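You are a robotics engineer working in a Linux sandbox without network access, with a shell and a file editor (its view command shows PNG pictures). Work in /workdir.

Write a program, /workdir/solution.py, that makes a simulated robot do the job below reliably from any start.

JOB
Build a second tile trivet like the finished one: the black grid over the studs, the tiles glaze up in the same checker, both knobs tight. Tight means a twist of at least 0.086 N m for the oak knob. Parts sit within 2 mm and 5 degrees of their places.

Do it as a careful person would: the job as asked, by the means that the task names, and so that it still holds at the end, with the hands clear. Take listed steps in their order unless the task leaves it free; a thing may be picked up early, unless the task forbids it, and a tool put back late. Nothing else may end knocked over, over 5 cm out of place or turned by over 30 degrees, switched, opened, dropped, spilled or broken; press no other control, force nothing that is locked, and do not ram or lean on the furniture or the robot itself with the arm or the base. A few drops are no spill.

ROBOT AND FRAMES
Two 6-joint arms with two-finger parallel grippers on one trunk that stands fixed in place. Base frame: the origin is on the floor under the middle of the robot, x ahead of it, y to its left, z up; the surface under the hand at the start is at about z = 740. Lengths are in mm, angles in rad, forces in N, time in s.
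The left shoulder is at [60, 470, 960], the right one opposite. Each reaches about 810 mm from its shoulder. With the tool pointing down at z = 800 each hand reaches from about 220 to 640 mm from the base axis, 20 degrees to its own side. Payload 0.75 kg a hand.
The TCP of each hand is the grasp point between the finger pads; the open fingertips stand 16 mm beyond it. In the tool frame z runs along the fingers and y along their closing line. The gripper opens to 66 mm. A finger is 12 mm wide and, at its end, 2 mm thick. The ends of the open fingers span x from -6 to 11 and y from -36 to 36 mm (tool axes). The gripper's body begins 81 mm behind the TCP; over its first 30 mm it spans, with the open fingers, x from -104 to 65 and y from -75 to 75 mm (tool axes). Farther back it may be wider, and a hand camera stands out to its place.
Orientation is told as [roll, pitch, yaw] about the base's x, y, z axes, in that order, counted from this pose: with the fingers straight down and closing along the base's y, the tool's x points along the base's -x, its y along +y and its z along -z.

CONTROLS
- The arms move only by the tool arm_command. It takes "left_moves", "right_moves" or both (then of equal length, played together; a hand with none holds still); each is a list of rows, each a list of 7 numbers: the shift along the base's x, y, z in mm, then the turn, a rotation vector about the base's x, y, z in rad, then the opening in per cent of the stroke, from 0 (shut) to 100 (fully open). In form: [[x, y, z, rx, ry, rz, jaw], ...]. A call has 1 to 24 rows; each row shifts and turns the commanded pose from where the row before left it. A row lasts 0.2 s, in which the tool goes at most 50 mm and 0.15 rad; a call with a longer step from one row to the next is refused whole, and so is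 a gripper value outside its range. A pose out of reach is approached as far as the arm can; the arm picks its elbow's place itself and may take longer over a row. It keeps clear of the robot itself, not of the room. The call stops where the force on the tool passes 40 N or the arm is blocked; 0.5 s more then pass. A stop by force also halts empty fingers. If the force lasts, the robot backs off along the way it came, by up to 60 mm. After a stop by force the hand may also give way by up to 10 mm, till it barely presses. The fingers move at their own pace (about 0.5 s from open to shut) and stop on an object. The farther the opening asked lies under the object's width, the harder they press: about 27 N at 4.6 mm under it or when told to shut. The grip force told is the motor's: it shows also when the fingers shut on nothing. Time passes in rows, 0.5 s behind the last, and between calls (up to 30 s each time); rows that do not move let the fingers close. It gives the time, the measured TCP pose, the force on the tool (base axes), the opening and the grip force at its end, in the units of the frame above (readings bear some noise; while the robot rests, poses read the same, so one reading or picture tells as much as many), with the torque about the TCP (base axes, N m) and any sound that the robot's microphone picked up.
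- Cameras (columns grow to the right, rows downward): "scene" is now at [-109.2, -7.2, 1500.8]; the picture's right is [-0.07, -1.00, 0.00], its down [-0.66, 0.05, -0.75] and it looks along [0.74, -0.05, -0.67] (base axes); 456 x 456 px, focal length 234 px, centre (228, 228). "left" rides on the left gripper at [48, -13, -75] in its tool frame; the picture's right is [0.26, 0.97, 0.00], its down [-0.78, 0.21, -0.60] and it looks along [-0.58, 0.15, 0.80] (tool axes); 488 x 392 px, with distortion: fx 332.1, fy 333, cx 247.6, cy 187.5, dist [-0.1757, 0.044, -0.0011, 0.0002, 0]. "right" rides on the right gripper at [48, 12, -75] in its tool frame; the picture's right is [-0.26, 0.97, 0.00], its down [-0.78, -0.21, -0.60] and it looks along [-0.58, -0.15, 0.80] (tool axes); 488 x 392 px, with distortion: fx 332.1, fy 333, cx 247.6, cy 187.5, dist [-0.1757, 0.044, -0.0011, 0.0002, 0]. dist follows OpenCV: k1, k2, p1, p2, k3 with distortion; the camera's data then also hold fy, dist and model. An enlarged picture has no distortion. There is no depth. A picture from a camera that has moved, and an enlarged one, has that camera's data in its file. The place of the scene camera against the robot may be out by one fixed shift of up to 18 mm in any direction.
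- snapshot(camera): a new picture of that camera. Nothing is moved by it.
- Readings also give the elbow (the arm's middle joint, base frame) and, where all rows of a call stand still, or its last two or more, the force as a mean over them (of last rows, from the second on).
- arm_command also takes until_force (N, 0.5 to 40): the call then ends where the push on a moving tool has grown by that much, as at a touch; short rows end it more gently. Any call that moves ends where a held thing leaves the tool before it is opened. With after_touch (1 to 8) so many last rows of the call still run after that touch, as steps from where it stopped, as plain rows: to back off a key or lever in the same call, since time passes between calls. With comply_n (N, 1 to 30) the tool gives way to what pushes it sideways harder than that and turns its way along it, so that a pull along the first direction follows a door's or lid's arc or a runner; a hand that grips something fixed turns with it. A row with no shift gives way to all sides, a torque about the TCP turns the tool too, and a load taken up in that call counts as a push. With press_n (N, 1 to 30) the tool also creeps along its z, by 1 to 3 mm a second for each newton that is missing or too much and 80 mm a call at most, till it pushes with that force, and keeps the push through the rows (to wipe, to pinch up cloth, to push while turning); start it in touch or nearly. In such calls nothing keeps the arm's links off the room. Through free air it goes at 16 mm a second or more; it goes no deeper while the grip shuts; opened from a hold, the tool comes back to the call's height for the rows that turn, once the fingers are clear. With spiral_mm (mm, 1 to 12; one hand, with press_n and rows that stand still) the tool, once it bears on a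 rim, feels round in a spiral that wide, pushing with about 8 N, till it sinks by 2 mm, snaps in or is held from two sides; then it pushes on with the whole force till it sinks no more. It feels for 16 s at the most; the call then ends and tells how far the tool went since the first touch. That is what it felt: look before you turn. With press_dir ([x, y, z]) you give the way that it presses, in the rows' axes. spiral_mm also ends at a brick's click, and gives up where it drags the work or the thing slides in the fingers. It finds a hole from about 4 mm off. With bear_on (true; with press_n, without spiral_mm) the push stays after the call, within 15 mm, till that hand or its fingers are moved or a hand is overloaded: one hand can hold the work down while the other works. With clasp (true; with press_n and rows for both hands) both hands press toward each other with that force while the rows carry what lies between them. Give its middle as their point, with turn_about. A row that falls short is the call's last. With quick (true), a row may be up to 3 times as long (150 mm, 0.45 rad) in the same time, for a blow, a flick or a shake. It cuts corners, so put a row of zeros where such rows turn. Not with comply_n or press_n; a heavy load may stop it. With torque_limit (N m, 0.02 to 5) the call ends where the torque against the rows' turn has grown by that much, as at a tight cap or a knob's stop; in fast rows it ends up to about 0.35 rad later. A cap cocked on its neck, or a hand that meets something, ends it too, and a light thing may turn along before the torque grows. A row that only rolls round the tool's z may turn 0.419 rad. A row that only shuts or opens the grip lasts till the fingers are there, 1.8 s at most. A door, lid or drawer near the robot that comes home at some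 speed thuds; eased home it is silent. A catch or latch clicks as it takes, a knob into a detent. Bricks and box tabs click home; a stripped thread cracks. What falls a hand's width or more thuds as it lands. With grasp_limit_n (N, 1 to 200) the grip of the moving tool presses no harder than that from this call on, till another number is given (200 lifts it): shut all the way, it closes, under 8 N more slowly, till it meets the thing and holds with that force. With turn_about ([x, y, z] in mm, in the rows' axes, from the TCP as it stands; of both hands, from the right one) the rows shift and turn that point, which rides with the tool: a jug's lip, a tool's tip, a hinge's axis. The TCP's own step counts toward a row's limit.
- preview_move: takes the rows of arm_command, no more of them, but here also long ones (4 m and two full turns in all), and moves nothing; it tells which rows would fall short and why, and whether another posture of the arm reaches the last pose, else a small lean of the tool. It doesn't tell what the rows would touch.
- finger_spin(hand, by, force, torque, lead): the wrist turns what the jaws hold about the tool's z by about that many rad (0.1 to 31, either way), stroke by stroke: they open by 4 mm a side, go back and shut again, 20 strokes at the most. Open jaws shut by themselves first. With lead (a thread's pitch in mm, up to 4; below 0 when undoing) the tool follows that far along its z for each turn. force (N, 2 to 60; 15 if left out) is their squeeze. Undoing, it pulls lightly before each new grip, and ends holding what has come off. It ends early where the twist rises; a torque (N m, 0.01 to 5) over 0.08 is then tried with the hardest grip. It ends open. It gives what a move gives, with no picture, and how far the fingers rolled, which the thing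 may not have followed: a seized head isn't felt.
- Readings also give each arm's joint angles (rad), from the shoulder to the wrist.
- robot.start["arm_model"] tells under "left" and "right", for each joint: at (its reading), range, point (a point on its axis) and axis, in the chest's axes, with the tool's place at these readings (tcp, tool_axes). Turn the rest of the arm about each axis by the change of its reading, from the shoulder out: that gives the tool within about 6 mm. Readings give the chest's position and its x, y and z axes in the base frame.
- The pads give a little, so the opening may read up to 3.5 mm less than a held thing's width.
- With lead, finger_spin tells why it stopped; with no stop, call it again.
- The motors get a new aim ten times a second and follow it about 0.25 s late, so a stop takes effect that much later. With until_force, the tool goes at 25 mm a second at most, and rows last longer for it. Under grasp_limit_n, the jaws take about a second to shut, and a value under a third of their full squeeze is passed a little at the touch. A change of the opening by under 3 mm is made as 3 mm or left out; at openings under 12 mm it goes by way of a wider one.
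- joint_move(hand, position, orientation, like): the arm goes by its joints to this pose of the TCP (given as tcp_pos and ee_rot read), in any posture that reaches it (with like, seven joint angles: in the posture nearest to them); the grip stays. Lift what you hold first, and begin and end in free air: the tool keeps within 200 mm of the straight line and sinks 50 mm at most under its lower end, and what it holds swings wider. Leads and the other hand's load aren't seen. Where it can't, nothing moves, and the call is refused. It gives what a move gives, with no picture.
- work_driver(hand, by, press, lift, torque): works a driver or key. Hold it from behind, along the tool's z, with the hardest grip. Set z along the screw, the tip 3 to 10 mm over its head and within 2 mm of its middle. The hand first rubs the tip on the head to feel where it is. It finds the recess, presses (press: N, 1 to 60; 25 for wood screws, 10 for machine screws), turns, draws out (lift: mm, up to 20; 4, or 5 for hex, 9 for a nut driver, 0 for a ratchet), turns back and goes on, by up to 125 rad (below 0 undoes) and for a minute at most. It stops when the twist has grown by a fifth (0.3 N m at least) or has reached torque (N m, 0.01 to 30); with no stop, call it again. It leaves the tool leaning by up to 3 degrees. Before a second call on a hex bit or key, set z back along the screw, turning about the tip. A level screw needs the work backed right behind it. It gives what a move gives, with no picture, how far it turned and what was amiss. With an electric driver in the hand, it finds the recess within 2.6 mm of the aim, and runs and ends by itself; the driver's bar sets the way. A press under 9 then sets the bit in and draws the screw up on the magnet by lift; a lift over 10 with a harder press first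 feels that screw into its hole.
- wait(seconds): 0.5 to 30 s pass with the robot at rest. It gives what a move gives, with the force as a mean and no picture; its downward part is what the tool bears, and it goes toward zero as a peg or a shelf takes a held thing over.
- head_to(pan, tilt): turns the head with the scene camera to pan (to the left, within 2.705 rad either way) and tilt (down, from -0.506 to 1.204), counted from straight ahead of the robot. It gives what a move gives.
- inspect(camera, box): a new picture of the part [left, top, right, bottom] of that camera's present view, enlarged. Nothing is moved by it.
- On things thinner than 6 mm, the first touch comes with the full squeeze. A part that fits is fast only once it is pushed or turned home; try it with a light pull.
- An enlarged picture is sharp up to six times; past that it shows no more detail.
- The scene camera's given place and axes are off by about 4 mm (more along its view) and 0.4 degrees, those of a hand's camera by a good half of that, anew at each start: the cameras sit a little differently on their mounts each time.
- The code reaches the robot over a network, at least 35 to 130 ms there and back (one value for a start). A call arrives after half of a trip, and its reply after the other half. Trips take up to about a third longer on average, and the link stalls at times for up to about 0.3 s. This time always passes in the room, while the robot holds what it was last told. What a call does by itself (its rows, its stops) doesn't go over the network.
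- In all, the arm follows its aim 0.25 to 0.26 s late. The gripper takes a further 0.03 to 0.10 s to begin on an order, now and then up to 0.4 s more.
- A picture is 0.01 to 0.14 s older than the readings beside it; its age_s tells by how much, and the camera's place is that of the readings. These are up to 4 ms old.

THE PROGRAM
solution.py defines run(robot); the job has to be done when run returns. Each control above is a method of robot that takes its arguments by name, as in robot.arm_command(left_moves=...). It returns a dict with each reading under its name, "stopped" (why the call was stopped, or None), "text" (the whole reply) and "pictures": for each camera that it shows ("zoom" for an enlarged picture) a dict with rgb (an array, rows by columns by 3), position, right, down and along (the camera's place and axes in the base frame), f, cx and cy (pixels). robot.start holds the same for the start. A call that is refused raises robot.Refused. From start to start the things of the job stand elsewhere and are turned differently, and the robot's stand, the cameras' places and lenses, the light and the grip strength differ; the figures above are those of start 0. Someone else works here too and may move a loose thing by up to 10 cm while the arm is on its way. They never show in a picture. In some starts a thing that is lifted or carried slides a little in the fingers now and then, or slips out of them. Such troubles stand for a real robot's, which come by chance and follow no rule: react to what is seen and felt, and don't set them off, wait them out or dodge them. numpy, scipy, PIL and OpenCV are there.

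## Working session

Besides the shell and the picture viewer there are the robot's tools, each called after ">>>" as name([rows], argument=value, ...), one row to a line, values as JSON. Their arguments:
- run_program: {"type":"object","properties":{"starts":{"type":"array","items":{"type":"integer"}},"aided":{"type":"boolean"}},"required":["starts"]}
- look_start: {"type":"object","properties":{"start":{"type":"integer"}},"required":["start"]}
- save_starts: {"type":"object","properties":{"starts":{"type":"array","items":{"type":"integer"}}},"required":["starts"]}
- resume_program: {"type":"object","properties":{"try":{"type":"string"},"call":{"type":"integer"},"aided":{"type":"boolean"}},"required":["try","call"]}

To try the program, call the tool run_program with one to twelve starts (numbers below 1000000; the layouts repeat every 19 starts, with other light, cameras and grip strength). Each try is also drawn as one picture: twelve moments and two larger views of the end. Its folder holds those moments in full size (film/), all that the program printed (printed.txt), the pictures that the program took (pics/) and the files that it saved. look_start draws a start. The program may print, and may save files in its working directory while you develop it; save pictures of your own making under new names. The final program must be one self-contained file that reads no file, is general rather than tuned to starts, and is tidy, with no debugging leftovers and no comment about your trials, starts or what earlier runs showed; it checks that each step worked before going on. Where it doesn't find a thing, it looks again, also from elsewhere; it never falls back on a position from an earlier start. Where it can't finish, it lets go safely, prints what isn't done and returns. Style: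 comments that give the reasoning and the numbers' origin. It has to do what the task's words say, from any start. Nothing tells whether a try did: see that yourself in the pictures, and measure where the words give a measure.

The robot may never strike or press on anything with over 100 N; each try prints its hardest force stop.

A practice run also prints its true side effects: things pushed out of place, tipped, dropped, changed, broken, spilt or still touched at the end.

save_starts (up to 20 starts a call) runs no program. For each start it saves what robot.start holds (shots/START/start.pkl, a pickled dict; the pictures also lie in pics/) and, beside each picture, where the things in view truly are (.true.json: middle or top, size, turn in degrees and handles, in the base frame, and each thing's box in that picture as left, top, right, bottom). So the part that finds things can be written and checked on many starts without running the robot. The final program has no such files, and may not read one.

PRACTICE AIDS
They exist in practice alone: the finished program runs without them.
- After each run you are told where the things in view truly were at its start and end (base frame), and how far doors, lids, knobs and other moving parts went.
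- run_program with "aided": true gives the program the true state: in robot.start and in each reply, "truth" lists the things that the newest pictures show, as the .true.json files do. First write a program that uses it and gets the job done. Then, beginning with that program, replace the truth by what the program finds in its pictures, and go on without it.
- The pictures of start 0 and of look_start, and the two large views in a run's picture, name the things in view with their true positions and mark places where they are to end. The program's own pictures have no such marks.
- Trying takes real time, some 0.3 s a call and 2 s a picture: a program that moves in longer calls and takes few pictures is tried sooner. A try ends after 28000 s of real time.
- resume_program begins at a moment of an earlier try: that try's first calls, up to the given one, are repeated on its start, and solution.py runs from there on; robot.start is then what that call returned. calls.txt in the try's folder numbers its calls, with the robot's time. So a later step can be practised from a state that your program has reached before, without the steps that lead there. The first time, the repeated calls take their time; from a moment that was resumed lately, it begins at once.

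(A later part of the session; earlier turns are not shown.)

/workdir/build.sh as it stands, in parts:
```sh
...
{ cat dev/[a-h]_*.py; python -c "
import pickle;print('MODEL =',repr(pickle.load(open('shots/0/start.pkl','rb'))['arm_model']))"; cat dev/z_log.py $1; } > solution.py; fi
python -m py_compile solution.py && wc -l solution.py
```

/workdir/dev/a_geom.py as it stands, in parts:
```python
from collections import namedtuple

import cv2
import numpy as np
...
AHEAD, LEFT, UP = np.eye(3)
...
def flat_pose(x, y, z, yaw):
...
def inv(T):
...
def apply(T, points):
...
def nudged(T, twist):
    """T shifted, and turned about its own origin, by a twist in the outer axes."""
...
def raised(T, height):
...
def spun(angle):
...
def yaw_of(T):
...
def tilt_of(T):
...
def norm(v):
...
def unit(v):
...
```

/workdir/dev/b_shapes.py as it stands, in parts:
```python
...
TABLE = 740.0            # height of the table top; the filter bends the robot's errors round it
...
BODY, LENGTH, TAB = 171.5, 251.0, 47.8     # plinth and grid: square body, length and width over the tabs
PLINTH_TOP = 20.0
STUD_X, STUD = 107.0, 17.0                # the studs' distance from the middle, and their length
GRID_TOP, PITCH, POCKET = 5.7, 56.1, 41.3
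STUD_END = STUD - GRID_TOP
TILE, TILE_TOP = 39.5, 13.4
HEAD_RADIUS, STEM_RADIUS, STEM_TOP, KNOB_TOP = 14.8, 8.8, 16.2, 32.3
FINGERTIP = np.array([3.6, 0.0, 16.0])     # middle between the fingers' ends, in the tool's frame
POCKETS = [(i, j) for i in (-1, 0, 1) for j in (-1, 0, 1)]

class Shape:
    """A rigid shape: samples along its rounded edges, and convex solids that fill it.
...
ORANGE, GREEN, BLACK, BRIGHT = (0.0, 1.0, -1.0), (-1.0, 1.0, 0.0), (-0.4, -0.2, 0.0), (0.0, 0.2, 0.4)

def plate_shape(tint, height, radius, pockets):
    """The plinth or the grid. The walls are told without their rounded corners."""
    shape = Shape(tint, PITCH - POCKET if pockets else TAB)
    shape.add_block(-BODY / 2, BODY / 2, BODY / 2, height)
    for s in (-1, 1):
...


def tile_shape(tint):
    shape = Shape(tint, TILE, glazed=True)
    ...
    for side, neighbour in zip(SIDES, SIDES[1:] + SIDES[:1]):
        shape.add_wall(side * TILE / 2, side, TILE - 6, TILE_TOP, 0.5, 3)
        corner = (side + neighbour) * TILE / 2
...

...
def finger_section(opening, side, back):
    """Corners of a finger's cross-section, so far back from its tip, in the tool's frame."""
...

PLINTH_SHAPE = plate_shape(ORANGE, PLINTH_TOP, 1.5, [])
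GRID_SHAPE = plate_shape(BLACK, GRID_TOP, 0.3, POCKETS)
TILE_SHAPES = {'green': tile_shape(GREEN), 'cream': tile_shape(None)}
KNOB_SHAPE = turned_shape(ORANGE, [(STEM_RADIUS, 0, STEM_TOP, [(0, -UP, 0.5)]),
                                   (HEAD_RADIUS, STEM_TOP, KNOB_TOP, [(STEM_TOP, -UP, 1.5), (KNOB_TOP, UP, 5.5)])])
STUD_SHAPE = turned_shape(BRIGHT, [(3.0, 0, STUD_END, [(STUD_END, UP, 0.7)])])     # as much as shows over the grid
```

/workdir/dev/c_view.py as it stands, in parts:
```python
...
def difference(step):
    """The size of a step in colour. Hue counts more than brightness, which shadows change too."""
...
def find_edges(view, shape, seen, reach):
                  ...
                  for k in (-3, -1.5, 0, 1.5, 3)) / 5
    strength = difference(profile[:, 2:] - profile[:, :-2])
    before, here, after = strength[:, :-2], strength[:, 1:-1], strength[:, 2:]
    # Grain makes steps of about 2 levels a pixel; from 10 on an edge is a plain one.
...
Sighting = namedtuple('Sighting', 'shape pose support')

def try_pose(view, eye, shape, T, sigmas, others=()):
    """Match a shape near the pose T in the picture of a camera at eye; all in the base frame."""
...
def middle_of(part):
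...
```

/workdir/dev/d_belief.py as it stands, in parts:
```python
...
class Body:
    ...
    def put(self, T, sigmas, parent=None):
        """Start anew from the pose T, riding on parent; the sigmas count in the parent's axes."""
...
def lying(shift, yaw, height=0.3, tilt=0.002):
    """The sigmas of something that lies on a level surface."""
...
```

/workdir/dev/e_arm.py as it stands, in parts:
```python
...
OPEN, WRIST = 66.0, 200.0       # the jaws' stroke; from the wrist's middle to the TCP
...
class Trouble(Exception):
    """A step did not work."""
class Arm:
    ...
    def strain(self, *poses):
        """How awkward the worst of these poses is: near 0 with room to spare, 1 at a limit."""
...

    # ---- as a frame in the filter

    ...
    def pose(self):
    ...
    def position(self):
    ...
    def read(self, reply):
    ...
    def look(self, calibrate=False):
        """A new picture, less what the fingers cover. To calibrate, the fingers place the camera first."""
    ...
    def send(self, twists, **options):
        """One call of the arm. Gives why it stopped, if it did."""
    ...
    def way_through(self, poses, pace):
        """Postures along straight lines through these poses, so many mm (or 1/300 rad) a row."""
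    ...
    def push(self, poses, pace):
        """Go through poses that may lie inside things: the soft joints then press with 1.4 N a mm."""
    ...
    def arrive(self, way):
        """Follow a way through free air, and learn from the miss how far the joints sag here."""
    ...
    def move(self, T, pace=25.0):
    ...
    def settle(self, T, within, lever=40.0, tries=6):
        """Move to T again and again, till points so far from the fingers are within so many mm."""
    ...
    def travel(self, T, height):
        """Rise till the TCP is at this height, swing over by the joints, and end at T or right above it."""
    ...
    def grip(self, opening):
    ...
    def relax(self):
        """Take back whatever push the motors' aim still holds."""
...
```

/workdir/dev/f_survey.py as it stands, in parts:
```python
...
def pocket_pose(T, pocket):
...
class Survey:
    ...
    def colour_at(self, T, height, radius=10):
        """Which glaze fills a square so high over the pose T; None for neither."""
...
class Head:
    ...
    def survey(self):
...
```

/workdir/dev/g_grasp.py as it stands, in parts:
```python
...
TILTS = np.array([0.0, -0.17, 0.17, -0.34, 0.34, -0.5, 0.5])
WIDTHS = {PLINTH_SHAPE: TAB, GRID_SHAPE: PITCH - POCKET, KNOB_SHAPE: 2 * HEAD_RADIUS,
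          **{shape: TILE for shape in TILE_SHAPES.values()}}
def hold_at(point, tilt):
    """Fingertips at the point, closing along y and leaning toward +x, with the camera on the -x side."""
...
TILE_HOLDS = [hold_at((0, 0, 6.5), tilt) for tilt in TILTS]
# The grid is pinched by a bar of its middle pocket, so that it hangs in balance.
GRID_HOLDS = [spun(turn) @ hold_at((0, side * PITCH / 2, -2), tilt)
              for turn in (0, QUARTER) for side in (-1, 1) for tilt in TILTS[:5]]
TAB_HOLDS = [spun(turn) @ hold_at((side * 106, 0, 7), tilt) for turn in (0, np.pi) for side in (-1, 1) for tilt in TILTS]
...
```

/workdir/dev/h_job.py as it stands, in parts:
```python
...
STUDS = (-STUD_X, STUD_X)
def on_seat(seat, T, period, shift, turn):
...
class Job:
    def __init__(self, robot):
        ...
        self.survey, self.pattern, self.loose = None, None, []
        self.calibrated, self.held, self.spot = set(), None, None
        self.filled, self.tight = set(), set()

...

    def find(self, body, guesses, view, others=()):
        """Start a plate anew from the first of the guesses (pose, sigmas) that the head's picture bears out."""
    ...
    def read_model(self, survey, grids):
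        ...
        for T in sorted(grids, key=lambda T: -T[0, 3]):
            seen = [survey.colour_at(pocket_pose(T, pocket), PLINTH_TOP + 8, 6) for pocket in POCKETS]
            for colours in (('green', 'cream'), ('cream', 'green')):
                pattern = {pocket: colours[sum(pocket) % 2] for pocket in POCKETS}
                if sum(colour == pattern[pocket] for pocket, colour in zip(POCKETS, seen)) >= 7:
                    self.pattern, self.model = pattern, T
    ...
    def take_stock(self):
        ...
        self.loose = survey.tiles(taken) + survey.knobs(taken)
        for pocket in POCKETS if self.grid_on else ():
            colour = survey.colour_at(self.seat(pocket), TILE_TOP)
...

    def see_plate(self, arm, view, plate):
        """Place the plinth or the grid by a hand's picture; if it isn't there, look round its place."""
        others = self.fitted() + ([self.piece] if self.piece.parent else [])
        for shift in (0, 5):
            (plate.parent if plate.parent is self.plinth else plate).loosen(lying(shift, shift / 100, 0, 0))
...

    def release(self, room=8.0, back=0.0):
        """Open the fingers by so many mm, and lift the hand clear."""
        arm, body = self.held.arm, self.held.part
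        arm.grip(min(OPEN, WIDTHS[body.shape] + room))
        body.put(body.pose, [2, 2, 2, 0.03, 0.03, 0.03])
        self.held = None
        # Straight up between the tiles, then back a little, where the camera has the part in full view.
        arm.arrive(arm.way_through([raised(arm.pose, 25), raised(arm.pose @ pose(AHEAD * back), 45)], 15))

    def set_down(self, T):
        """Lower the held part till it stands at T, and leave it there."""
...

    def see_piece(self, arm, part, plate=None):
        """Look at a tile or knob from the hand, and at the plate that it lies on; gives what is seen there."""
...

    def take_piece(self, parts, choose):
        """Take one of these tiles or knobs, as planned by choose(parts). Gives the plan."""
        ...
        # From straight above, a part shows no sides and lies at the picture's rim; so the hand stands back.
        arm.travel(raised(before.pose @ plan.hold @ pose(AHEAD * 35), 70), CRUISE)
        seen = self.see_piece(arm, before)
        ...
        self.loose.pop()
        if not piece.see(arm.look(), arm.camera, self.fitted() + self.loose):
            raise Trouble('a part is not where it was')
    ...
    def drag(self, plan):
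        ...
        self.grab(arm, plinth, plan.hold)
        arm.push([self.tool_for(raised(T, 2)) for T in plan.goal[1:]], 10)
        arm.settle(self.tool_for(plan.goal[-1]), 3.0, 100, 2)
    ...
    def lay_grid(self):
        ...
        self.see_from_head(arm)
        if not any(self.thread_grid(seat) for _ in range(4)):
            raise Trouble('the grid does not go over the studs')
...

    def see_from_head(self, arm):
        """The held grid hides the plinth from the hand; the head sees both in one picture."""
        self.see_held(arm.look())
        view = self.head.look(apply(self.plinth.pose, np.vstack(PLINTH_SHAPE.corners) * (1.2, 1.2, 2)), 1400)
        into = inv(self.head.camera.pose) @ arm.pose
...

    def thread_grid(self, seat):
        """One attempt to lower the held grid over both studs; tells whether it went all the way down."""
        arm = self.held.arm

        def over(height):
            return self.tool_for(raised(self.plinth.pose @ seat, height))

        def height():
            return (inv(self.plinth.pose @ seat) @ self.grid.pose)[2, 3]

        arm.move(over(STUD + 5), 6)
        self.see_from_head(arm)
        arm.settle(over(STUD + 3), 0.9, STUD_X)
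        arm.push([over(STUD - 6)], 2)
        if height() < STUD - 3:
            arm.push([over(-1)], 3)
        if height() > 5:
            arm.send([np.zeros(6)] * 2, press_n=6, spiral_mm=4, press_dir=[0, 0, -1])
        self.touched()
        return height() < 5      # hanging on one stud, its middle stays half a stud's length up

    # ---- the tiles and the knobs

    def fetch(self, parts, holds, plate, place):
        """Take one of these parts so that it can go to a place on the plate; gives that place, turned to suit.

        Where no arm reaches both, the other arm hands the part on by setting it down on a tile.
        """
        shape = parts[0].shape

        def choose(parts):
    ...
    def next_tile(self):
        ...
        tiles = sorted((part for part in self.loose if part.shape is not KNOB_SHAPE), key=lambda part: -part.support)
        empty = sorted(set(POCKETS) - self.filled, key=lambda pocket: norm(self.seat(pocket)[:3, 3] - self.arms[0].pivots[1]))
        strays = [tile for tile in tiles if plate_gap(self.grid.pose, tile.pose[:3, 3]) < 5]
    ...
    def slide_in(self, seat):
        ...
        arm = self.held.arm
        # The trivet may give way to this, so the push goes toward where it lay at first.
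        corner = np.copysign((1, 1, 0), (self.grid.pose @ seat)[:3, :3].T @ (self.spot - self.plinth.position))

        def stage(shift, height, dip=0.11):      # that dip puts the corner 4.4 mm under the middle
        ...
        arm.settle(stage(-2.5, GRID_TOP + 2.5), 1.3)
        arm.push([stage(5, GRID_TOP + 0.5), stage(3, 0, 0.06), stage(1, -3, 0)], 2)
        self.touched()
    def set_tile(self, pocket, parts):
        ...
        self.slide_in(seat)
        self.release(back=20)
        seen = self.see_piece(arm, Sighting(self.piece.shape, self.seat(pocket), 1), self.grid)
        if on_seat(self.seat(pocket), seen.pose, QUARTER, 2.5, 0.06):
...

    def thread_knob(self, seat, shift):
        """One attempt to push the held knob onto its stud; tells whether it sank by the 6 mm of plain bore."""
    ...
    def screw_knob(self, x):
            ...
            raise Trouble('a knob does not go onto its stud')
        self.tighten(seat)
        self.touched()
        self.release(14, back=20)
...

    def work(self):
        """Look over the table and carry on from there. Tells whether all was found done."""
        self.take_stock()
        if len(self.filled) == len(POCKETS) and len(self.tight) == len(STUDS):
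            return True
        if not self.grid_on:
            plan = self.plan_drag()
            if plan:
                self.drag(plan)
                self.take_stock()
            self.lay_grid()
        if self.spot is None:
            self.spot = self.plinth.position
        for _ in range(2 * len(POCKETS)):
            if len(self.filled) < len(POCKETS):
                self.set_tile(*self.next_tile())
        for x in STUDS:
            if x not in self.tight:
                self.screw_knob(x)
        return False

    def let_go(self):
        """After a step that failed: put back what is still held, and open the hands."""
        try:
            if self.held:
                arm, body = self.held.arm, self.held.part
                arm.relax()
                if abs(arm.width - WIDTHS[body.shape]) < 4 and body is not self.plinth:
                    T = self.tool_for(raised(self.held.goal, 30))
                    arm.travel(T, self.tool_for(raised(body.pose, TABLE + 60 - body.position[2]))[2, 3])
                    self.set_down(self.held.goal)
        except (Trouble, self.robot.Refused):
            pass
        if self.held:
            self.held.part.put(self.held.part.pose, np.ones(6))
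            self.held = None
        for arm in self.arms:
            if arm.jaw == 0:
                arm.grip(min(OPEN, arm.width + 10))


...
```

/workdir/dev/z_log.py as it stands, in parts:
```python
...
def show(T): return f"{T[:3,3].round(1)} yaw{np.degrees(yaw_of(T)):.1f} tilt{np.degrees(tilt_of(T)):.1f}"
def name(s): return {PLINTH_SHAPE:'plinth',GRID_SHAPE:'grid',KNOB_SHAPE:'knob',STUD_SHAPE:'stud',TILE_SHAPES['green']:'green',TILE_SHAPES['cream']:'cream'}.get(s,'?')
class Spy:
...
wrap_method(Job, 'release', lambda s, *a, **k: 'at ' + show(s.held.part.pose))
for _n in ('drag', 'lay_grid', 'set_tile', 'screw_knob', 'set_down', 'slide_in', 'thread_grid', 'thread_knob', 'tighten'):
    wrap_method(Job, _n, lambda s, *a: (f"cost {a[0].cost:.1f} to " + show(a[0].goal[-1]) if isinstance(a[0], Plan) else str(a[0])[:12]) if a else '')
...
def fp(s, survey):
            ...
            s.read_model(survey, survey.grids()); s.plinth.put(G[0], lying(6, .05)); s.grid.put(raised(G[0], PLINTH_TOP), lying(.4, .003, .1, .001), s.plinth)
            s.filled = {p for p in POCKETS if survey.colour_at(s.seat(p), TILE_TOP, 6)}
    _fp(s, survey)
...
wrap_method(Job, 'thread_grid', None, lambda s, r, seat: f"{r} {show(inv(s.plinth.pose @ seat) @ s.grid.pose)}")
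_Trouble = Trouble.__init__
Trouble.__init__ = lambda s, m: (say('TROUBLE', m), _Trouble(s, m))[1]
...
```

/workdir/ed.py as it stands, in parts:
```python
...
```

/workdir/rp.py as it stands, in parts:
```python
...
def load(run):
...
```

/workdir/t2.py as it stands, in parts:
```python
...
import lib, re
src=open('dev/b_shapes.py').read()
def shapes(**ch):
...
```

View /workdir/v/a.png

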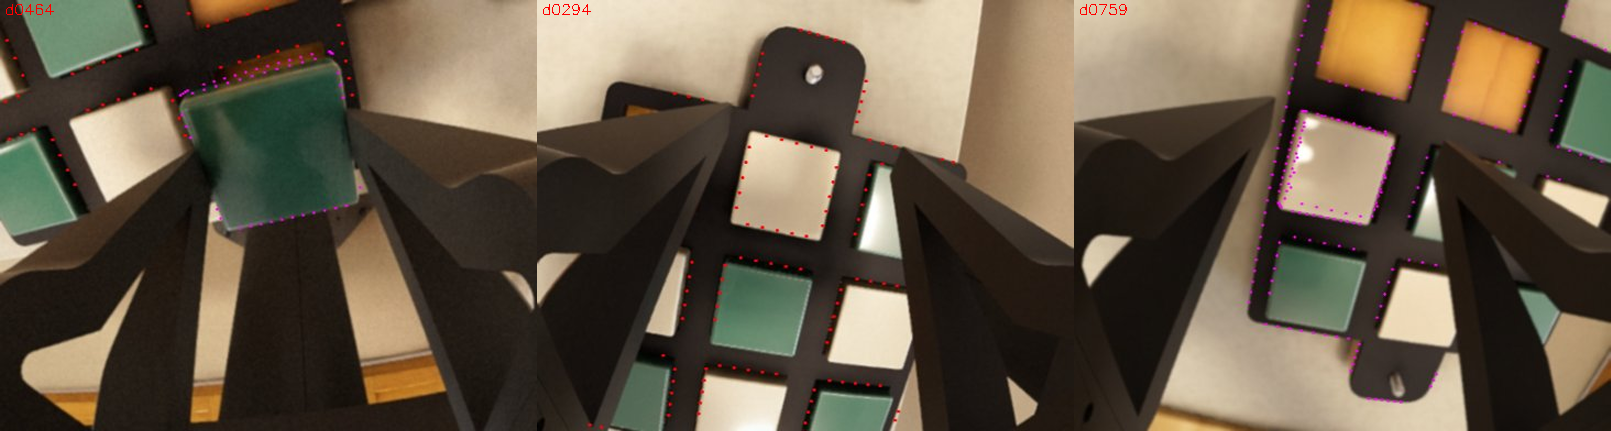

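```bash
cd /workdir && cat rp.py lib.py; cat > t13.py <<'E'
import sys,re
from rp import *
import lib
G=float(sys.argv[1]); SZ=[float(x) for x in sys.argv[2:5]]
src=open('dev/c_view.py').read()
if G!=1:
    src=src.replace("    strength = difference(profile[:, 2:] - profile[:, :-2])\n","    level = np.maximum(profile.mean(1, keepdims=True), 5)\n    lin = np.maximum(profile, 0) ** %f\n    lin = lin / np.maximum(lin.mean(1, keepdims=True), 5) * level / %f\n    strength = difference(lin[:, 2:] - lin[:, :-2])\n"%(G,G**0.5))
ns=dict(vars(lib)); 
sh=open('dev/b_shapes.py').read().replace("TILE, TILE_TOP = 39.5, 13.4",f"TILE, TILE_TOP = {SZ[0]}, {SZ[1]}").replace("TILE - 6, TILE_TOP, 0.5, 3",f"TILE - 6, TILE_TOP, {SZ[2]}, 3")
exec(sh,ns); exec(src,ns)
SH2={'green':ns['TILE_SHAPES']['green'],'cream':ns['TILE_SHAPES']['cream'],'grid':ns['GRID_SHAPE'],'plinth':ns['PLINTH_SHAPE'],'knob':ns['KNOB_SHAPE'],'stud':ns['STUD_SHAPE']}
for s in (19,20,21,22):
    run=f'023_start{s}'; D=load(run); L=open(f'runs/{run}/log.txt').read().split('\n')
    post={int(x.split()[0]) for i,l in enumerate(L) if 'release at' in l for x in L[i:i+5] if 'stance' in x and 'knob' not in x}
    out=[];board=[]
    for d in D:
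        if d['kind']!='stance' or d['shape']=='knob': continue
        v=view_of(d); oth=[Sighting(SH2[n],T,1) for n,T in d['others']]
        if d['n'] in post:
            g=[T for n,T in d['others'] if n=='grid'][0]; T=pose(d['middle']-UP*6.7,g[:3,:3])
            r=ns['try_pose'](v,d['eye'],SH2[d['shape']],T,lying(3,0.05,3,0.08),oth); l=inv(T)@r.pose
            out.append((d['n'],norm(l[:2,3]),l[2,3],np.degrees(tilt_of(l)),r.support))
        elif abs(d['out'][2,3]-749)<3 and tilt_of(d['out'])<0.02:
            r=ns['try_pose'](v,d['eye'],SH2[d['shape']],d['out'],lying(3,0.05,3,0.005),oth); board.append(r.pose[2,3]-749)
    o=np.array(out); ok=o[:,3]<4
    print(s,'board z',np.round(np.median(board),1),'seated z',np.median(o[ok,2]).round(1),o[ok,2].std().round(1),'tilt',np.percentile(o[ok,3],[50,90]).round(1),'sup',o[ok,4].mean().round(2))
    if len(sys.argv)>5: print('  ',' '.join(f"{int(n)}:{a:.1f}/{z:.1f}/{t:.0f}" for n,a,z,t,_ in out))
E
python t13.py 1 39.5 13.4 0.5 v
```

```text
from lib import *
import json,os,re
SH={'plinth':PLINTH_SHAPE,'grid':GRID_SHAPE,'knob':KNOB_SHAPE,'stud':STUD_SHAPE,**TILE_SHAPES}
def load(run):
    D=pickle.load(open(run+'/dump.pkl','rb'))
    calls=[int(l.split()[0]) for l in open(run+'/calls.txt') if 'snapshot' in l]
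    pics=sorted((p for p in glob.glob(run+'/pics/*.png') if 'zoom' not in p and not os.path.basename(p).startswith('000')),key=lambda p:int(os.path.basename(p).split('_')[0]))
    M=dict(zip(calls,pics))
    for d in D: d['file']=M.get(d['n'],'pic' in d); d['run']=run
    return D
def view_of(d):
    if 'pic' in d: j=dict(d['pic'],rgb=cv2.imdecode(d['pic']['png'],1))
    else: j=json.load(open(d['file'][:-4]+'.json')); j['rgb']=cv2.imread(d['file'])[...,::-1]
    v=View(j); v.free=np.unpackbits(d['free'])[:v.free.size].reshape(v.free.shape); return v
def others_of(d): return [(SH[n],inv(d['eye'])@T) for n,T in d['others']]
import glob,pickle,sys,time
for f in sorted(glob.glob('/workdir/dev/[a-h]_*.py')): exec(compile(open(f).read(),f,'exec'))
np.set_printoptions(suppress=True,linewidth=200,precision=2)
def canvas(view,sc=1): return cv2.resize(view.colour.clip(0,255).astype(np.uint8),None,fx=sc,fy=sc,interpolation=cv2.INTER_CUBIC)[...,::-1].copy()
def draw(im,view,shape,T,others=(),sc=1,col=(255,0,255)):
    o=Outline(view,shape,T,others)
    if not len(o.pixels): return
    fr=sample(view.free,o.pixels[:,None],cv2.INTER_NEAREST)[:,0]
    for u,f in zip((o.pixels+.5)*sc-.5,fr):
        if f: cv2.circle(im,(int(u[0]*16),int(u[1]*16)),12,col,-1,cv2.LINE_AA,4)
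def tile_images(ims,cols):
    H=max(i.shape[0] for i in ims);W=max(i.shape[1] for i in ims)
    ims=[cv2.copyMakeBorder(i,0,H-i.shape[0],0,W-i.shape[1],0) for i in ims]
    while len(ims)%cols: ims.append(ims[0]*0)
    return np.vstack([np.hstack(ims[i:i+cols]) for i in range(0,len(ims),cols)])
SETS=sorted(glob.glob('/workdir/runs/008_start*'),key=lambda s:int(s.split('start')[1]))Traceback (most recent call last):
  File "/workdir/t13.py", line 13, in <module>
    run=f'023_start{s}'; D=load(run); L=open(f'runs/{run}/log.txt').read().split('\n')
                           ~~~~^^^^^
  File "/workdir/rp.py", line 5, in load
    D=pickle.load(open(run+'/dump.pkl','rb'))
                  ~~~~^^^^^^^^^^^^^^^^^^^^^^
FileNotFoundError: [Errno 2] No such file or directory: '023_start19/dump.pkl'
```

```bash
cd /workdir && sed -i "s/D=load(run);/D=load('runs\/'+run);/" t13.py && python t13.py 1 39.5 13.4 0.5 v; for a in "2.2 39.5 13.4 0.5" "1 40 14 1.0" "2.2 40 14 1.0" "1 40 14 0.5"; do echo "-- $a"; python t13.py $a; done
```

```text
19 board z 0.7 seated z 1.8 0.2 tilt [0.9 2.1] sup 0.97
   174:2.0/1.9/2 193:1.8/2.0/2 211:1.2/1.4/1 232:0.2/2.0/1 252:4.0/1.7/1 274:0.8/1.7/1 296:0.7/1.8/0 322:1.4/1.4/2 343:1.9/2.1/1
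20 board z 1.1 seated z 2.7 0.6 tilt [1.5 2.4] sup 0.95
   104:2.3/2.3/3 123:2.1/2.4/1 142:1.0/2.7/3 159:1.8/2.4/1 178:2.0/2.6/1 227:2.5/2.5/0 248:2.1/2.5/1 267:1.0/2.9/0 286:4.1/2.4/1 311:1.4/2.3/0 334:1.1/-0.4/4 353:8.2/1.9/9 403:3.3/2.2/1 427:4.9/0.4/6 453:2.0/2.8/1 498:1.4/2.8/2 521:0.6/2.9/2 540:0.6/2.8/2 558:1.4/2.8/2 577:1.6/2.8/2 596:1.0/2.9/1 616:0.9/2.7/2 635:1.3/2.7/2 655:1.6/2.8/2 674:1.1/2.8/2 695:1.4/2.7/1 717:0.5/2.9/2 740:1.1/2.8/2 759:5.6/4.9/14
21 board z 1.1 seated z 3.0 1.9 tilt [1.8 2.5] sup 0.97
   114:1.6/1.6/3 134:1.3/1.3/1 156:1.2/1.4/1 180:2.8/4.3/5 207:1.1/-1.0/3 229:1.9/2.2/2 248:1.0/1.5/2 269:3.7/1.5/1 329:3.7/5.7/2 346:5.8/4.2/8 363:5.5/4.3/2 381:4.0/3.9/2 399:5.2/4.3/2 417:4.1/3.9/2 436:5.2/3.7/2 455:5.7/4.0/2 474:4.6/6.5/2 494:1.8/1.1/1
22 board z 1.4 seated z 2.1 2.5 tilt [1.4 2.9] sup 0.96
   181:0.1/2.5/2 199:2.4/2.2/2 220:1.2/2.2/0 239:2.1/2.1/1 258:2.8/1.8/6 287:4.2/-0.1/2 315:1.1/-1.0/4 339:1.4/-0.6/5 358:2.3/2.1/2 380:3.0/2.4/1 402:2.4/1.0/3 427:1.8/-6.3/1 451:2.3/1.0/1 475:2.0/4.0/0 493:1.4/1.3/1
-- 2.2 39.5 13.4 0.5
19 board z 1.2 seated z 0.1 0.6 tilt [1.2 1.9] sup 0.96
20 board z 0.1 seated z 0.5 0.6 tilt [1.3 2.2] sup 0.96
21 board z 1.1 seated z 1.5 1.9 tilt [2.4 2.8] sup 0.94
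22 board z 2.2 seated z 0.0 0.9 tilt [1.1 3. ] sup 0.9
-- 1 40 14 1.0
19 board z -1.3 seated z 0.0 0.2 tilt [1.3 2.6] sup 0.97
20 board z -1.0 seated z 1.0 0.4 tilt [2.  2.8] sup 0.95
21 board z -0.9 seated z 2.0 2.2 tilt [1.9 2.3] sup 0.96
22 board z -0.6 seated z 0.4 0.8 tilt [1.6 2.6] sup 0.88
-- 2.2 40 14 1.0
19 board z -0.8 seated z -1.5 0.5 tilt [1.1 2.4] sup 0.97
20 board z -1.9 seated z -1.2 0.4 tilt [1.8 2.2] sup 0.97
21 board z -0.9 seated z 0.7 1.9 tilt [2.3 2.9] sup 0.93
22 board z 0.0 seated z -1.5 0.7 tilt [1.5 2. ] sup 0.89
-- 1 40 14 0.5
19 board z -1.4 seated z -0.5 0.2 tilt [0.7 2. ] sup 0.97
20 board z -1.5 seated z 0.5 0.6 tilt [1.3 3. ] sup 0.95
21 board z -1.4 seated z 0.7 2.2 tilt [1.6 2.5] sup 0.98
22 board z -0.9 seated z -0.1 1.5 tilt [1.3 2.9] sup 0.88
```

```bash
cd /workdir && sed -n '/^ 36[4-9] /,/^ 382 /p' runs/023_start21/log.txt | cut -c1-120 | sed 's/  */ /g' | head -20; python mont.py v/a.png 3 1.1 runs/023_start21/d0373.jpg runs/023_start21/d0375.jpg runs/023_start21/d0381.jpg
```

```text
 364 679 travel: right miss[ 0. 0.2 -2.2] [-0.4 0.1 -0.2] F[11. 10. -2.]
 365 679 stance green 0.97 off[ 0. -0.2 0.3] [ 408.5 -115.3 764.9] yaw-3.0 tilt0.0
 367 681 see green 0.89 d1.1/0.3 [ 408.3 -114.6 764.3] yaw87.2 tilt0.0
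 367 681 grab right green tilt0 q[ 0.8 0.68 1.38 -0.01 1.11 -0.69]
 369 684 settle: True miss[-1.4 0.4 0.1] [-0.2 -0.1 -0.1] F[-8. -9. 1.]
 370 685 grip: 0 -> 39.0
 372 688 travel: right miss[-0.1 -0.7 -1.8] [-0.3 0.3 0.1] F[12. 11. -4.]
 373 688 see green 0.82 d0.5/0.5 held [ 4.6 0.2 21.6] yaw-179.8 tilt179.6
 373 688 see grid 0.80 d0.5/0.1 [355. -60.4 759.9] yaw86.6 tilt0.2
 373 688 slide_in [[ 1. -0.
 375 690 see green 0.92 d1.5/1.1 held [ 4.5 0. 23. ] yaw-179.5 tilt178.6
 375 690 see grid 0.75 d0.4/0.1 [355.1 -60.1 759.9] yaw86.6 tilt0.2
 376 691 settle: True miss[0.5 0.6 0.6] [ 0.2 -0.1 -0.2] F[-10. -10. 1.]
 378 698 push: miss[0.3 3.4 6. ] [ 0.3 -0.4 0.1] F[ 8. 10. 2.]
 378 698 release at [ 409.1 -115.1 763. ] yaw86.6 tilt0.7
 379 700 grip: 48 -> 48.0
 381 702 see grid 0.69 d0.6/0.2 [354.9 -60.2 759.9] yaw86.7 tilt0.2
 381 702 stance green 0.98 off[0.5 3.6 4.4] [ 408.2 -115.9 764.4] yaw86.9 tilt0.1
 381 702 set_tile (-1, -1)
 382 704 travel: right miss[-0.4 0.2 -0.6] [-0.4 0.2 -0. ] F[10. 11. -2.]
```

View /workdir/v/a.png

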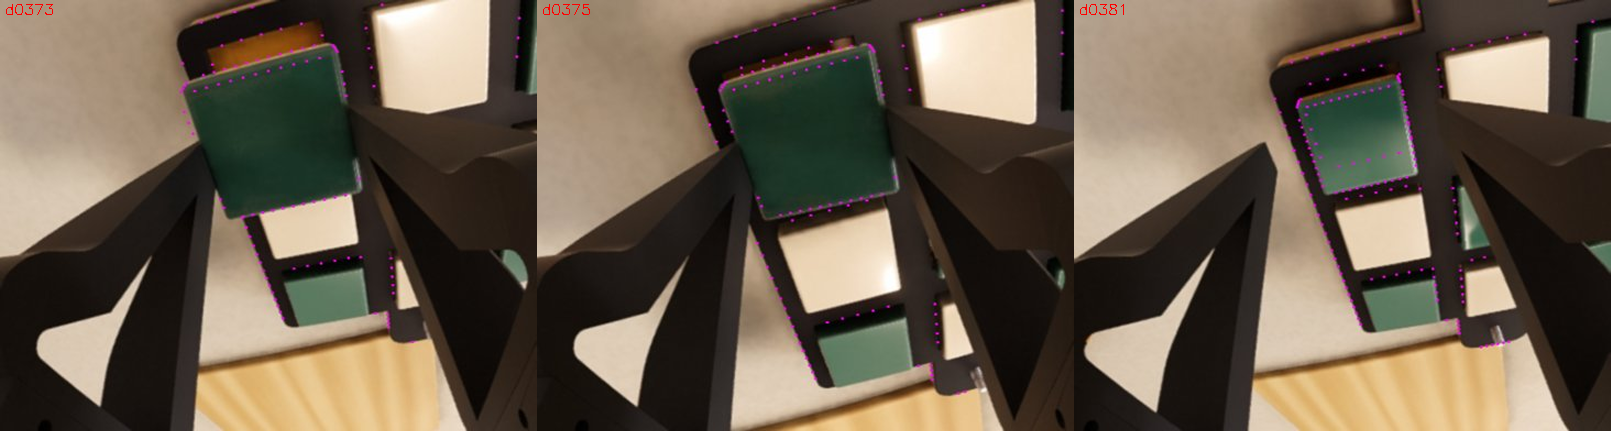

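```bash
cd /workdir && for s in 20 21 22; do echo == $s; sed -n '/lay_grid/,/set_tile/p' runs/023_start$s/log.txt | grep "settle\|push\|>>\|thread_grid:\|release\|TROUBLE\|grab\|see grid.*d[0-9.]*/[2-9]" | sed 's/  */ /g; s/arm_command the right tool went since the first touch//' | cut -c1-100; done | head -70
```

```text
== 20
 40 71 grab right grid tilt-10 q[0.4 0.69 1.42 0.11 1.16 0.37]
 42 74 settle: True miss[-0. 0.1 -0.7] [-0. 0. 0.3] F[2. 0. 3.]
 55 89 settle: True miss[-0.4 -0. -1. ] [-0.1 -0.1 0.1] F[1. 1. 1.]
 56 91 push: miss[-1.4 0.8 0.9] [0.1 0. 0.3] F[ 0. -0. 2.]
 57 93 push: miss[-0.1 1.8 3.9] [ 0.1 -0.2 0.3] F[-7. -8. 7.]
 57 93 thread_grid: True [-1.8 -0.2 2.9] yaw0.3 tilt0.3
 57 93 release at [402.6 3.2 763.1] yaw-88.0 tilt0.2
== 21
 42 82 grab right grid tilt0 q[ 0.36 0.34 2.07 -0.02 0.77 0.38]
 44 84 settle: True miss[-0.8 0.3 -1.3] [ 0.1 -0.2 -0.1] F[-7. -3. 4.]
 59 104 settle: False miss[-0.9 0.6 -0.4] [-0. 0.2 -0.1] F[ 9. 12. -6.]
 60 106 push: miss[-1.3 -0.3 1.2] [0.1 0.1 0.2] F[-4. -4. 3.]
 61 108 push: miss[0.8 1.9 4.4] [ 0.5 -0.5 0.3] F[-7. -8. 6.]
 61 108 thread_grid: True [-1.9 0.5 3.6] yaw0.3 tilt0.7
 61 108 release at [355.2 -58. 763.5] yaw-91.9 tilt0.7
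== 22
 42 74 grab right grid tilt0 q[0.26 0.41 1.95 0.01 0.82 0.28]
 43 75 settle: True miss[1. 0. 2.2] [ 0. 0.2 -0.2] F[2. 0. 4.]
 48 87 see grid 0.62 d0.6/3.3 held [28.4 -4.3 16.3] yaw89.8 tilt176.7
 52 89 see grid 0.84 d2.5/3.7 held [28.3 -3.2 20. ] yaw90.6 tilt176.8
 60 96 settle: True miss[-0.5 -0.4 -0.4] [-0.2 0.1 -0.1] F[ 5. 8. -8.]
 61 97 push: miss[0.9 0.5 5.3] [ 0.5 -0.4 0.6] F[-1. 1. 2.]
 62 115 >> : [2.5, 0.3, -1.9]
 62 115 thread_grid: False [-0.5 3. 5.4] yaw1.6 tilt0.2
 72 123 settle: False miss[-0.2 2.1 0.6] [ 0.4 -0.3 -0.3] F[-1. -2. -3.]
 73 124 push: miss[-1.1 1.1 4.2] [ 0. -0. 0.] F[-1. -2. 2.]
 74 142 >> : [-3.6, 0.2, -1.7]
 74 142 thread_grid: False [-2. -4. 11.3] yaw0.3 tilt1.1
 76 143 see grid 0.75 d3.8/2.1 held [28.4 -2.2 16.5] yaw90.6 tilt174.9
 84 150 settle: False miss[-2.6 -2. -7.5] [-0.6 0.6 -0.2] F[-4. -3. -6.]
 85 151 push: miss[-1.6 -2.1 -5.8] [-0.8 0.5 -0.1] F[-1. 0. 8.]
 86 152 push: miss[-0.7 -1.6 2.9] [-0.8 0.5 0.3] F[-5. -8. 23.]
 86 152 thread_grid: True [ 1.6 -0.7 1.5] yaw0.3 tilt1.0
 86 152 release at [351. -54.2 761.5] yaw-92.6 tilt0.9
 98 160 see grid 0.99 d24.3/4.6 [349.4 -54.1 768.9] yaw87.6 tilt4.6
 98 160 TROUBLE the grid is not over the studs
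 106 160 see grid 0.99 d24.1/4.6 [349. -53.9 768.6] yaw87.7 tilt4.6
 111 189 grab right grid tilt0 q[0.89 0.62 1.53 0.06 0.96 0.9 ]
 113 191 settle: True miss[ 0.7 0.5 -0. ] [0. 0.1 0. ] F[ -7. -10. 3.]
 129 203 settle: False miss[-0.5 0. -2. ] [-0. 0. 0.1] F[ 8. 12. -8.]
 130 204 push: miss[0.3 0.8 6.6] [ 0.3 -0.2 0. ] F[-2. -1. 6.]
 131 212 >> : [-0.2, -2.0, -10.6] | stopped in row 2 (right hand): it sank and bears again, or is he
 131 212 thread_grid: False [-1.3 -0.4 7.2] yaw-0.1 tilt1.0
 141 220 settle: False miss[-0.4 -1. -0.7] [ 0.1 -0. -0.1] F[3. 4. 1.]
 142 222 push: miss[1.4 1.9 6.8] [ 0.4 -0.3 0. ] F[ -8. -11. 10.]
 143 239 >> : [-3.5, -3.8, -15.8] | stopped in row 2 (right hand): it sank and bears again, or is he
 143 239 thread_grid: True [-1.8 2. 2.3] yaw0.2 tilt1.0
 143 239 release at [348.3 -54.3 762.6] yaw86.9 tilt1.1
```

```bash
cd /workdir && python - <<'E'
from ed import *
sub('a_geom.py','from collections import namedtuple\n','from collections import namedtuple\nfrom functools import lru_cache\n')
sub('b_shapes.py','TILE, TILE_TOP = 39.5, 13.4','TILE, TILE_TOP = 39.8, 13.7')
sub('b_shapes.py','POCKETS = [(i, j) for i in (-1, 0, 1) for j in (-1, 0, 1)]','POCKETS = frozenset((i, j) for i in (-1, 0, 1) for j in (-1, 0, 1))')
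sub('b_shapes.py','''def plate_shape(tint, height, radius, pockets):
    """The plinth or the grid. The walls are told without their rounded corners."""
    shape = Shape(tint, PITCH - POCKET if pockets else TAB)
''','''def plate_shape(tint, narrowest, height, radius, pockets=()):
    """The plinth or the grid. The walls are told without their rounded corners."""
    shape = Shape(tint, narrowest)
''')
sub('b_shapes.py','def tile_shape(tint):','''@lru_cache(None)
def grid_shape(empty):
    """The grid with these pockets empty. Beside a tile, a pocket's wall is black on black and is left out."""
    return plate_shape(BLACK, PITCH - POCKET, GRID_TOP, 0.3, sorted(empty))


def tile_shape(tint):''')
sub('b_shapes.py','''PLINTH_SHAPE = plate_shape(ORANGE, PLINTH_TOP, 1.5, [])
GRID_SHAPE = plate_shape(BLACK, GRID_TOP, 0.3, POCKETS)''','''PLINTH_SHAPE = plate_shape(ORANGE, TAB, PLINTH_TOP, 1.5)
GRID_SHAPE = grid_shape(POCKETS)''')
sub('g_grasp.py','''# The grid is pinched by a bar of its middle pocket, so that it hangs in balance.
GRID_HOLDS = [spun(turn) @ hold_at((0, side * PITCH / 2, -2), tilt)
              for turn in (0, QUARTER) for side in (-1, 1) for tilt in TILTS[:5]]''','''# The grid is pinched by a bar of its middle pocket, on the line of its holes, so that it hangs in balance.
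GRID_HOLDS = [spun(QUARTER) @ hold_at((0, side * PITCH / 2, -2), tilt) for side in (-1, 1) for tilt in TILTS]''')
sub('e_arm.py','''    # ---- as a frame in the filter''','''    def stood_back(self, T, distance):
        """T shifted toward the camera's side, so that the camera looks at T's place slantwise; less far if need be."""
        back = unit((T @ self.mount)[:3, 3] * (1, 1, 0) - T[:3, 3] * (1, 1, 0) if abs(T[2, 0]) > 0.9 else T[:3, 0] * (1, 1, 0))
        options = [nudged(T, np.r_[back * distance * share, 0, 0, 0]) for share in (1.0, 0.7, 0.4)]
        return next((T for T in options if self.strain(T) < 0.8), T)

    # ---- as a frame in the filter''')
sub('e_arm.py','''        back = unit((T @ self.mount)[:3, 3] * (1, 1, 0) - T[:3, 3] * (1, 1, 0) if abs(T[2, 0]) > 0.9 else T[:3, 0] * (1, 1, 0))
''','''        back = unit(T[:3, 0] * (1, 1, 0))
''')
H='h_job.py'
sub(H,'''        self.calibrated, self.held, self.spot = set(), None, None
''','''        self.calibrated, self.held = set(), None
''')
sub(H,'''    def find(self, body, guesses''','''    def around(self, T):
        """The things that may hide, or be in the way of, a tile or knob at T."""
        return self.fitted()[:2] + [other for other in self.fitted()[2:] + self.loose
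                                    if 12 < norm(other.pose[:3, 3] - T[:3, 3]) < 250]

    def set_filled(self, pockets):
        self.filled = set(pockets)
        self.grid.shape = grid_shape(POCKETS - self.filled)

    def find(self, body, guesses''')
between(H,'        for pocket in POCKETS if self.grid_on else ():','    def see_plate','''        self.set_filled(pocket for pocket in POCKETS if self.grid_on and survey.colour_at(self.seat(pocket), TILE_TOP, 6))
        if self.filled:
            view = self.head.look(self.plinth_corners(), 1400)
            self.see_plate(self.head, view, self.grid)
            for pocket in sorted(self.filled):
                self.check_tile(view, self.head.camera, pocket, TILE_SHAPES[survey.colour_at(self.seat(pocket), TILE_TOP, 6)])

    def plinth_corners(self):
        return apply(self.plinth.pose, np.vstack(PLINTH_SHAPE.corners) * (1.2, 1.2, 2))

    def check_tile(self, view, camera, pocket, shape):
        """Unless the right tile lies flat in this pocket, count the pocket as empty and the tile as loose."""
        seat = self.seat(pocket)
        seen = try_pose(view, camera.pose, shape, seat, lying(2.5, 0.04, 1.5, 0.08), self.around(seat))
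        # One edge left on the pocket's wall tilts a tile by 0.14 rad.
        if shape is TILE_SHAPES[self.pattern[pocket]] and seen.support > 0.6 and on_seat(seat, seen.pose, QUARTER, 3.2, 0.07):
            return
        self.set_filled(self.filled - {pocket})
        if seen.support < 0.85:
            seen = best_stance(view, camera.pose, shape, apply(seat, UP * TILE_TOP * 0.7), self.around(seat))
        if seen.support > 0.6:
            self.loose.append(seen)

''')
sub(H,'''        others = self.fitted() + ([self.piece] if self.piece.parent else [])
''','''        others = self.around(raised(plate.pose, -30)) + ([self.piece] if self.piece.parent else [])
''')
between(H,'    def release(self','    def set_down','''    def release(self, room=8.0, back=0.0):
        """Open the fingers by so many mm, lift the hand clear, and stand back by so many mm to look."""
        arm, body = self.held.arm, self.held.part
        arm.grip(min(OPEN, WIDTHS[body.shape] + room))
        body.put(body.pose, [2, 2, 2, 0.03, 0.03, 0.03])
        self.held = None
        arm.arrive(arm.way_through([raised(arm.pose, 28), arm.stood_back(raised(arm.pose, 45), back)], 15))

''')
between(H,'    def see_piece','    def take_piece','''    def see_piece(self, arm, part):
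        """Look at a tile or knob from the hand; gives what is seen there."""
        seen = best_stance(arm.look(), arm.camera.pose, part.shape, middle_of(part), self.around(part.pose))
        if seen.support < 0.6:
            raise Trouble('a part is not where it was')
        return seen

''')
sub(H,"arm.travel(raised(before.pose @ plan.hold @ pose(AHEAD * 35), 70), CRUISE)","arm.travel(arm.stood_back(raised(before.pose @ plan.hold, 70), 35), CRUISE)")
sub(H,"arm.camera, self.fitted() + self.loose):","arm.camera, self.around(piece.pose)):")
between(H,"        if not any(self.thread_grid(seat) for _ in range(4)):","    def see_from_head",'''        self.held = self.held._replace(goal=None)
        if any(self.thread_grid(seat) for _ in range(3)):
            self.swing_grid(seat)
        self.release(14)

''')
sub(H,"view = self.head.look(apply(self.plinth.pose, np.vstack(PLINTH_SHAPE.corners) * (1.2, 1.2, 2)), 1400)","view = self.head.look(self.plinth_corners(), 1400)")
between(H,'    def thread_grid','    # ---- the tiles and the knobs','''    def thread_grid(self, seat):
        """One attempt to lower the held grid over the studs; tells whether at least one of them went in."""
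        arm = self.held.arm

        def over(height):
            return self.tool_for(raised(self.plinth.pose @ seat, height))

        arm.move(over(STUD + 5), 6)
        self.see_from_head(arm)
        arm.settle(over(STUD + 3), 0.9, STUD_X)
        arm.push([over(STUD - 6)], 2)
        if arm.position[2] > over(STUD - 3.5)[2, 3]:
            arm.send([np.zeros(6)] * 2, press_n=5, spiral_mm=4, press_dir=[0, 0, -1])
        self.touched()
        return arm.position[2] < over(STUD - 2.5)[2, 3]

    def swing_grid(self, seat):
        """Let go of the grid, and nudge it to either side with the open fingers in its pockets.

        The holes have half a mm of play, so often just one has its stud. The grid then swings round that
        stud, which takes the other hole over the other stud, and drops by its own weight.
        """
        arm, T = self.held.arm, self.plinth.pose @ seat
        arm.grip(WIDTHS[GRID_SHAPE] + 8)
        middle = self.tool_for(raised(T, 7))
        fingers = apply(inv(T) @ middle, np.vstack([finger_section(arm.jaw, 1, back) for back in (0, 8)]))[:, 1]
        shifts = (POCKET / 2 + 5 - fingers.max(), -POCKET / 2 - 5 - fingers.min(), 0)
        arm.push([middle] + [nudged(middle, np.r_[T[:3, 1] * shift, 0, 0, 0]) for shift in shifts], 2)

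''')
sub(H,'''        # The trivet may give way to this, so the push goes toward where it lay at first.
        corner = np.copysign((1, 1, 0), (self.grid.pose @ seat)[:3, :3].T @ (self.spot - self.plinth.position))
''','''        # Pressing down makes the soft arm skid away from its shoulder, so the slide goes that way too.
        corner = np.copysign((1, 1, 0), -apply(inv(self.grid.pose @ seat), arm.pivots[1]))
''')
sub(H,'''        arm.push([stage(5, GRID_TOP + 0.5)''','''        self.held = self.held._replace(goal=None)
        arm.push([stage(5, GRID_TOP + 0.5)''')
between(H,'        self.release(back=20)\n        seen = self.see_piece','    def thread_knob','''        self.release(back=70)
        self.set_filled(self.filled | {pocket})
        view = arm.look()
        self.see_plate(arm, view, self.grid)
        self.check_tile(view, arm.camera, pocket, self.piece.shape)

''')
sub(H,'''        self.tighten(seat)
''','''        self.held = self.held._replace(goal=None)
        self.tighten(seat)
''')
between(H,'    def work(self)',None,'''    def work(self):
        """Look over the table and do the next stage of the job. Tells whether all was found done."""
        self.take_stock()
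        if not self.grid_on:
            plan = self.plan_drag() if self.drags < 3 else None
            if plan:
                self.drags += 1
                self.drag(plan)
            else:
                self.lay_grid()
        elif self.filled != POCKETS:
            for _ in range(2 * len(POCKETS)):
                if self.filled != POCKETS:
                    self.set_tile(*self.next_tile())
        elif len(self.tight) < len(STUDS):
            self.screw_knob(next(x for x in STUDS if x not in self.tight))
        else:
            return True
        return False

    def let_go(self):
        """After a step that failed: put back what is still held, unless it has met the trivet, and open the hands."""
        try:
            if self.held:
                arm, body, home = self.held.arm, self.held.part, self.held.goal
                arm.relax()
                if home is None or abs(arm.width - WIDTHS[body.shape]) > 4:
                    self.release()
                else:
                    arm.travel(self.tool_for(raised(home, 30)), self.tool_for(raised(body.pose, TABLE + 60 - body.position[2]))[2, 3])
                    self.set_down(home)
        except (Trouble, self.robot.Refused):
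            pass
        if self.held:
            self.held.part.put(self.held.part.pose, np.ones(6))
            self.held = None
        for arm in self.arms:
            if arm.jaw == 0:
                arm.grip(min(OPEN, arm.width + 10))


def run(robot):
    job = Job(robot)
    for _ in range(16):
        try:
            if job.work():
                return
        except (Trouble, robot.Refused) as trouble:
            print('Starting over from a new look:', trouble)
            job.let_go()
''')
sub(H,'self.calibrated, self.held = set(), None\n','self.calibrated, self.held, self.drags = set(), None, 0\n')
sub(H,"        arm.push([self.tool_for(raised(T, 2)) for T in plan.goal[1:]], 10)","        self.held = self.held._replace(goal=None)\n        arm.push([self.tool_for(raised(T, 2)) for T in plan.goal[1:]], 10)")
sub(H,"empty = sorted(set(POCKETS) - self.filled,","empty = sorted(POCKETS - self.filled,")
sub(H,'''            seen = [survey.colour_at(pocket_pose(T, pocket), PLINTH_TOP + 8, 6) for pocket in POCKETS]
''','''            seen = {pocket: survey.colour_at(pocket_pose(T, pocket), PLINTH_TOP + 8, 6) for pocket in POCKETS}
''')
sub(H,"if sum(colour == pattern[pocket] for pocket, colour in zip(POCKETS, seen)) >= 7:","if len(seen.items() & pattern.items()) >= 7:")
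Z='z_log.py'
sub(Z,"}.get(s,'?')","}.get(s,'grid')")
sub(Z,"s.filled = {p for p in POCKETS if survey.colour_at(s.seat(p), TILE_TOP, 6)}","s.set_filled({p for p in POCKETS if survey.colour_at(s.seat(p), TILE_TOP, 6)})")
sub(Z,"'thread_grid', 'thread_knob', 'tighten'):","'thread_grid', 'swing_grid', 'thread_knob', 'tighten'):")
sub(Z,"_Trouble = Trouble.__init__",'''def true_near(p, word):
    c = [t for t in LOG['truth'] or [] if word in t['name'] and 'board' not in t['name']]
    t = min(c, key=lambda t: norm(np.array(t['centre']) - p), default=None)
    return t and f"TRUE z{t['centre'][2]:.0f} t{t['tilt']}"
_ct = Job.check_tile
def ct(s, view, camera, pocket, shape):
    seat = s.seat(pocket); r = try_pose(view, camera.pose, shape, seat, lying(2.5, 0.04, 1.5, 0.08), s.around(seat)); l = inv(seat) @ r.pose
    paint(view, shape, inv(camera.pose) @ r.pose, [(o.shape, inv(camera.pose) @ o.pose) for o in s.around(seat)], True)
    _ct(s, view, camera, pocket, shape)
    say('check', 'head' if view.lens is None else 'hand', pocket, pocket in s.filled, f"{r.support:.2f} xy{norm(l[:2,3]):.1f} z{l[2,3]:.1f} t{np.degrees(tilt_of(l)):.1f} y{np.degrees(yaw_of(l)):.1f}", true_near(seat[:3, 3], ' tile') or '')
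Job.check_tile = ct
_Trouble = Trouble.__init__''')
E
cat > dev/x_grid.py <<'E'

def _run(robot):
    job = Job(robot); rng = np.random.default_rng(1)
    while not job.grid_on and LOG['calls'] < 200: job.work(); 
E
cat > dev/x_grid.py <<'E'

def _run(robot):
    job = Job(robot); rng = np.random.default_rng(1); _tg = Job.thread_grid
    job.take_stock(); plan = job.plan_drag()
    if plan: job.drag(plan); job.take_stock()
    for k in range(5):
        err = rng.normal(size=3) * (1.2, 1.2, 0.008) * (k > 0)
        Job.thread_grid = lambda s, seat: _tg(s, seat @ flat_pose(err[0], err[1], 0, err[2]))
        try: job.lay_grid()
        except Trouble: job.let_go()
        job.take_stock(); say('RESULT', err, job.grid_on, true_near(job.plinth.position, 'grid'))
        job.grid.put(job.grid.pose, lying(1, .01))
E
./build.sh dev/x_grid.py
```

```text
1803 solution.py
```

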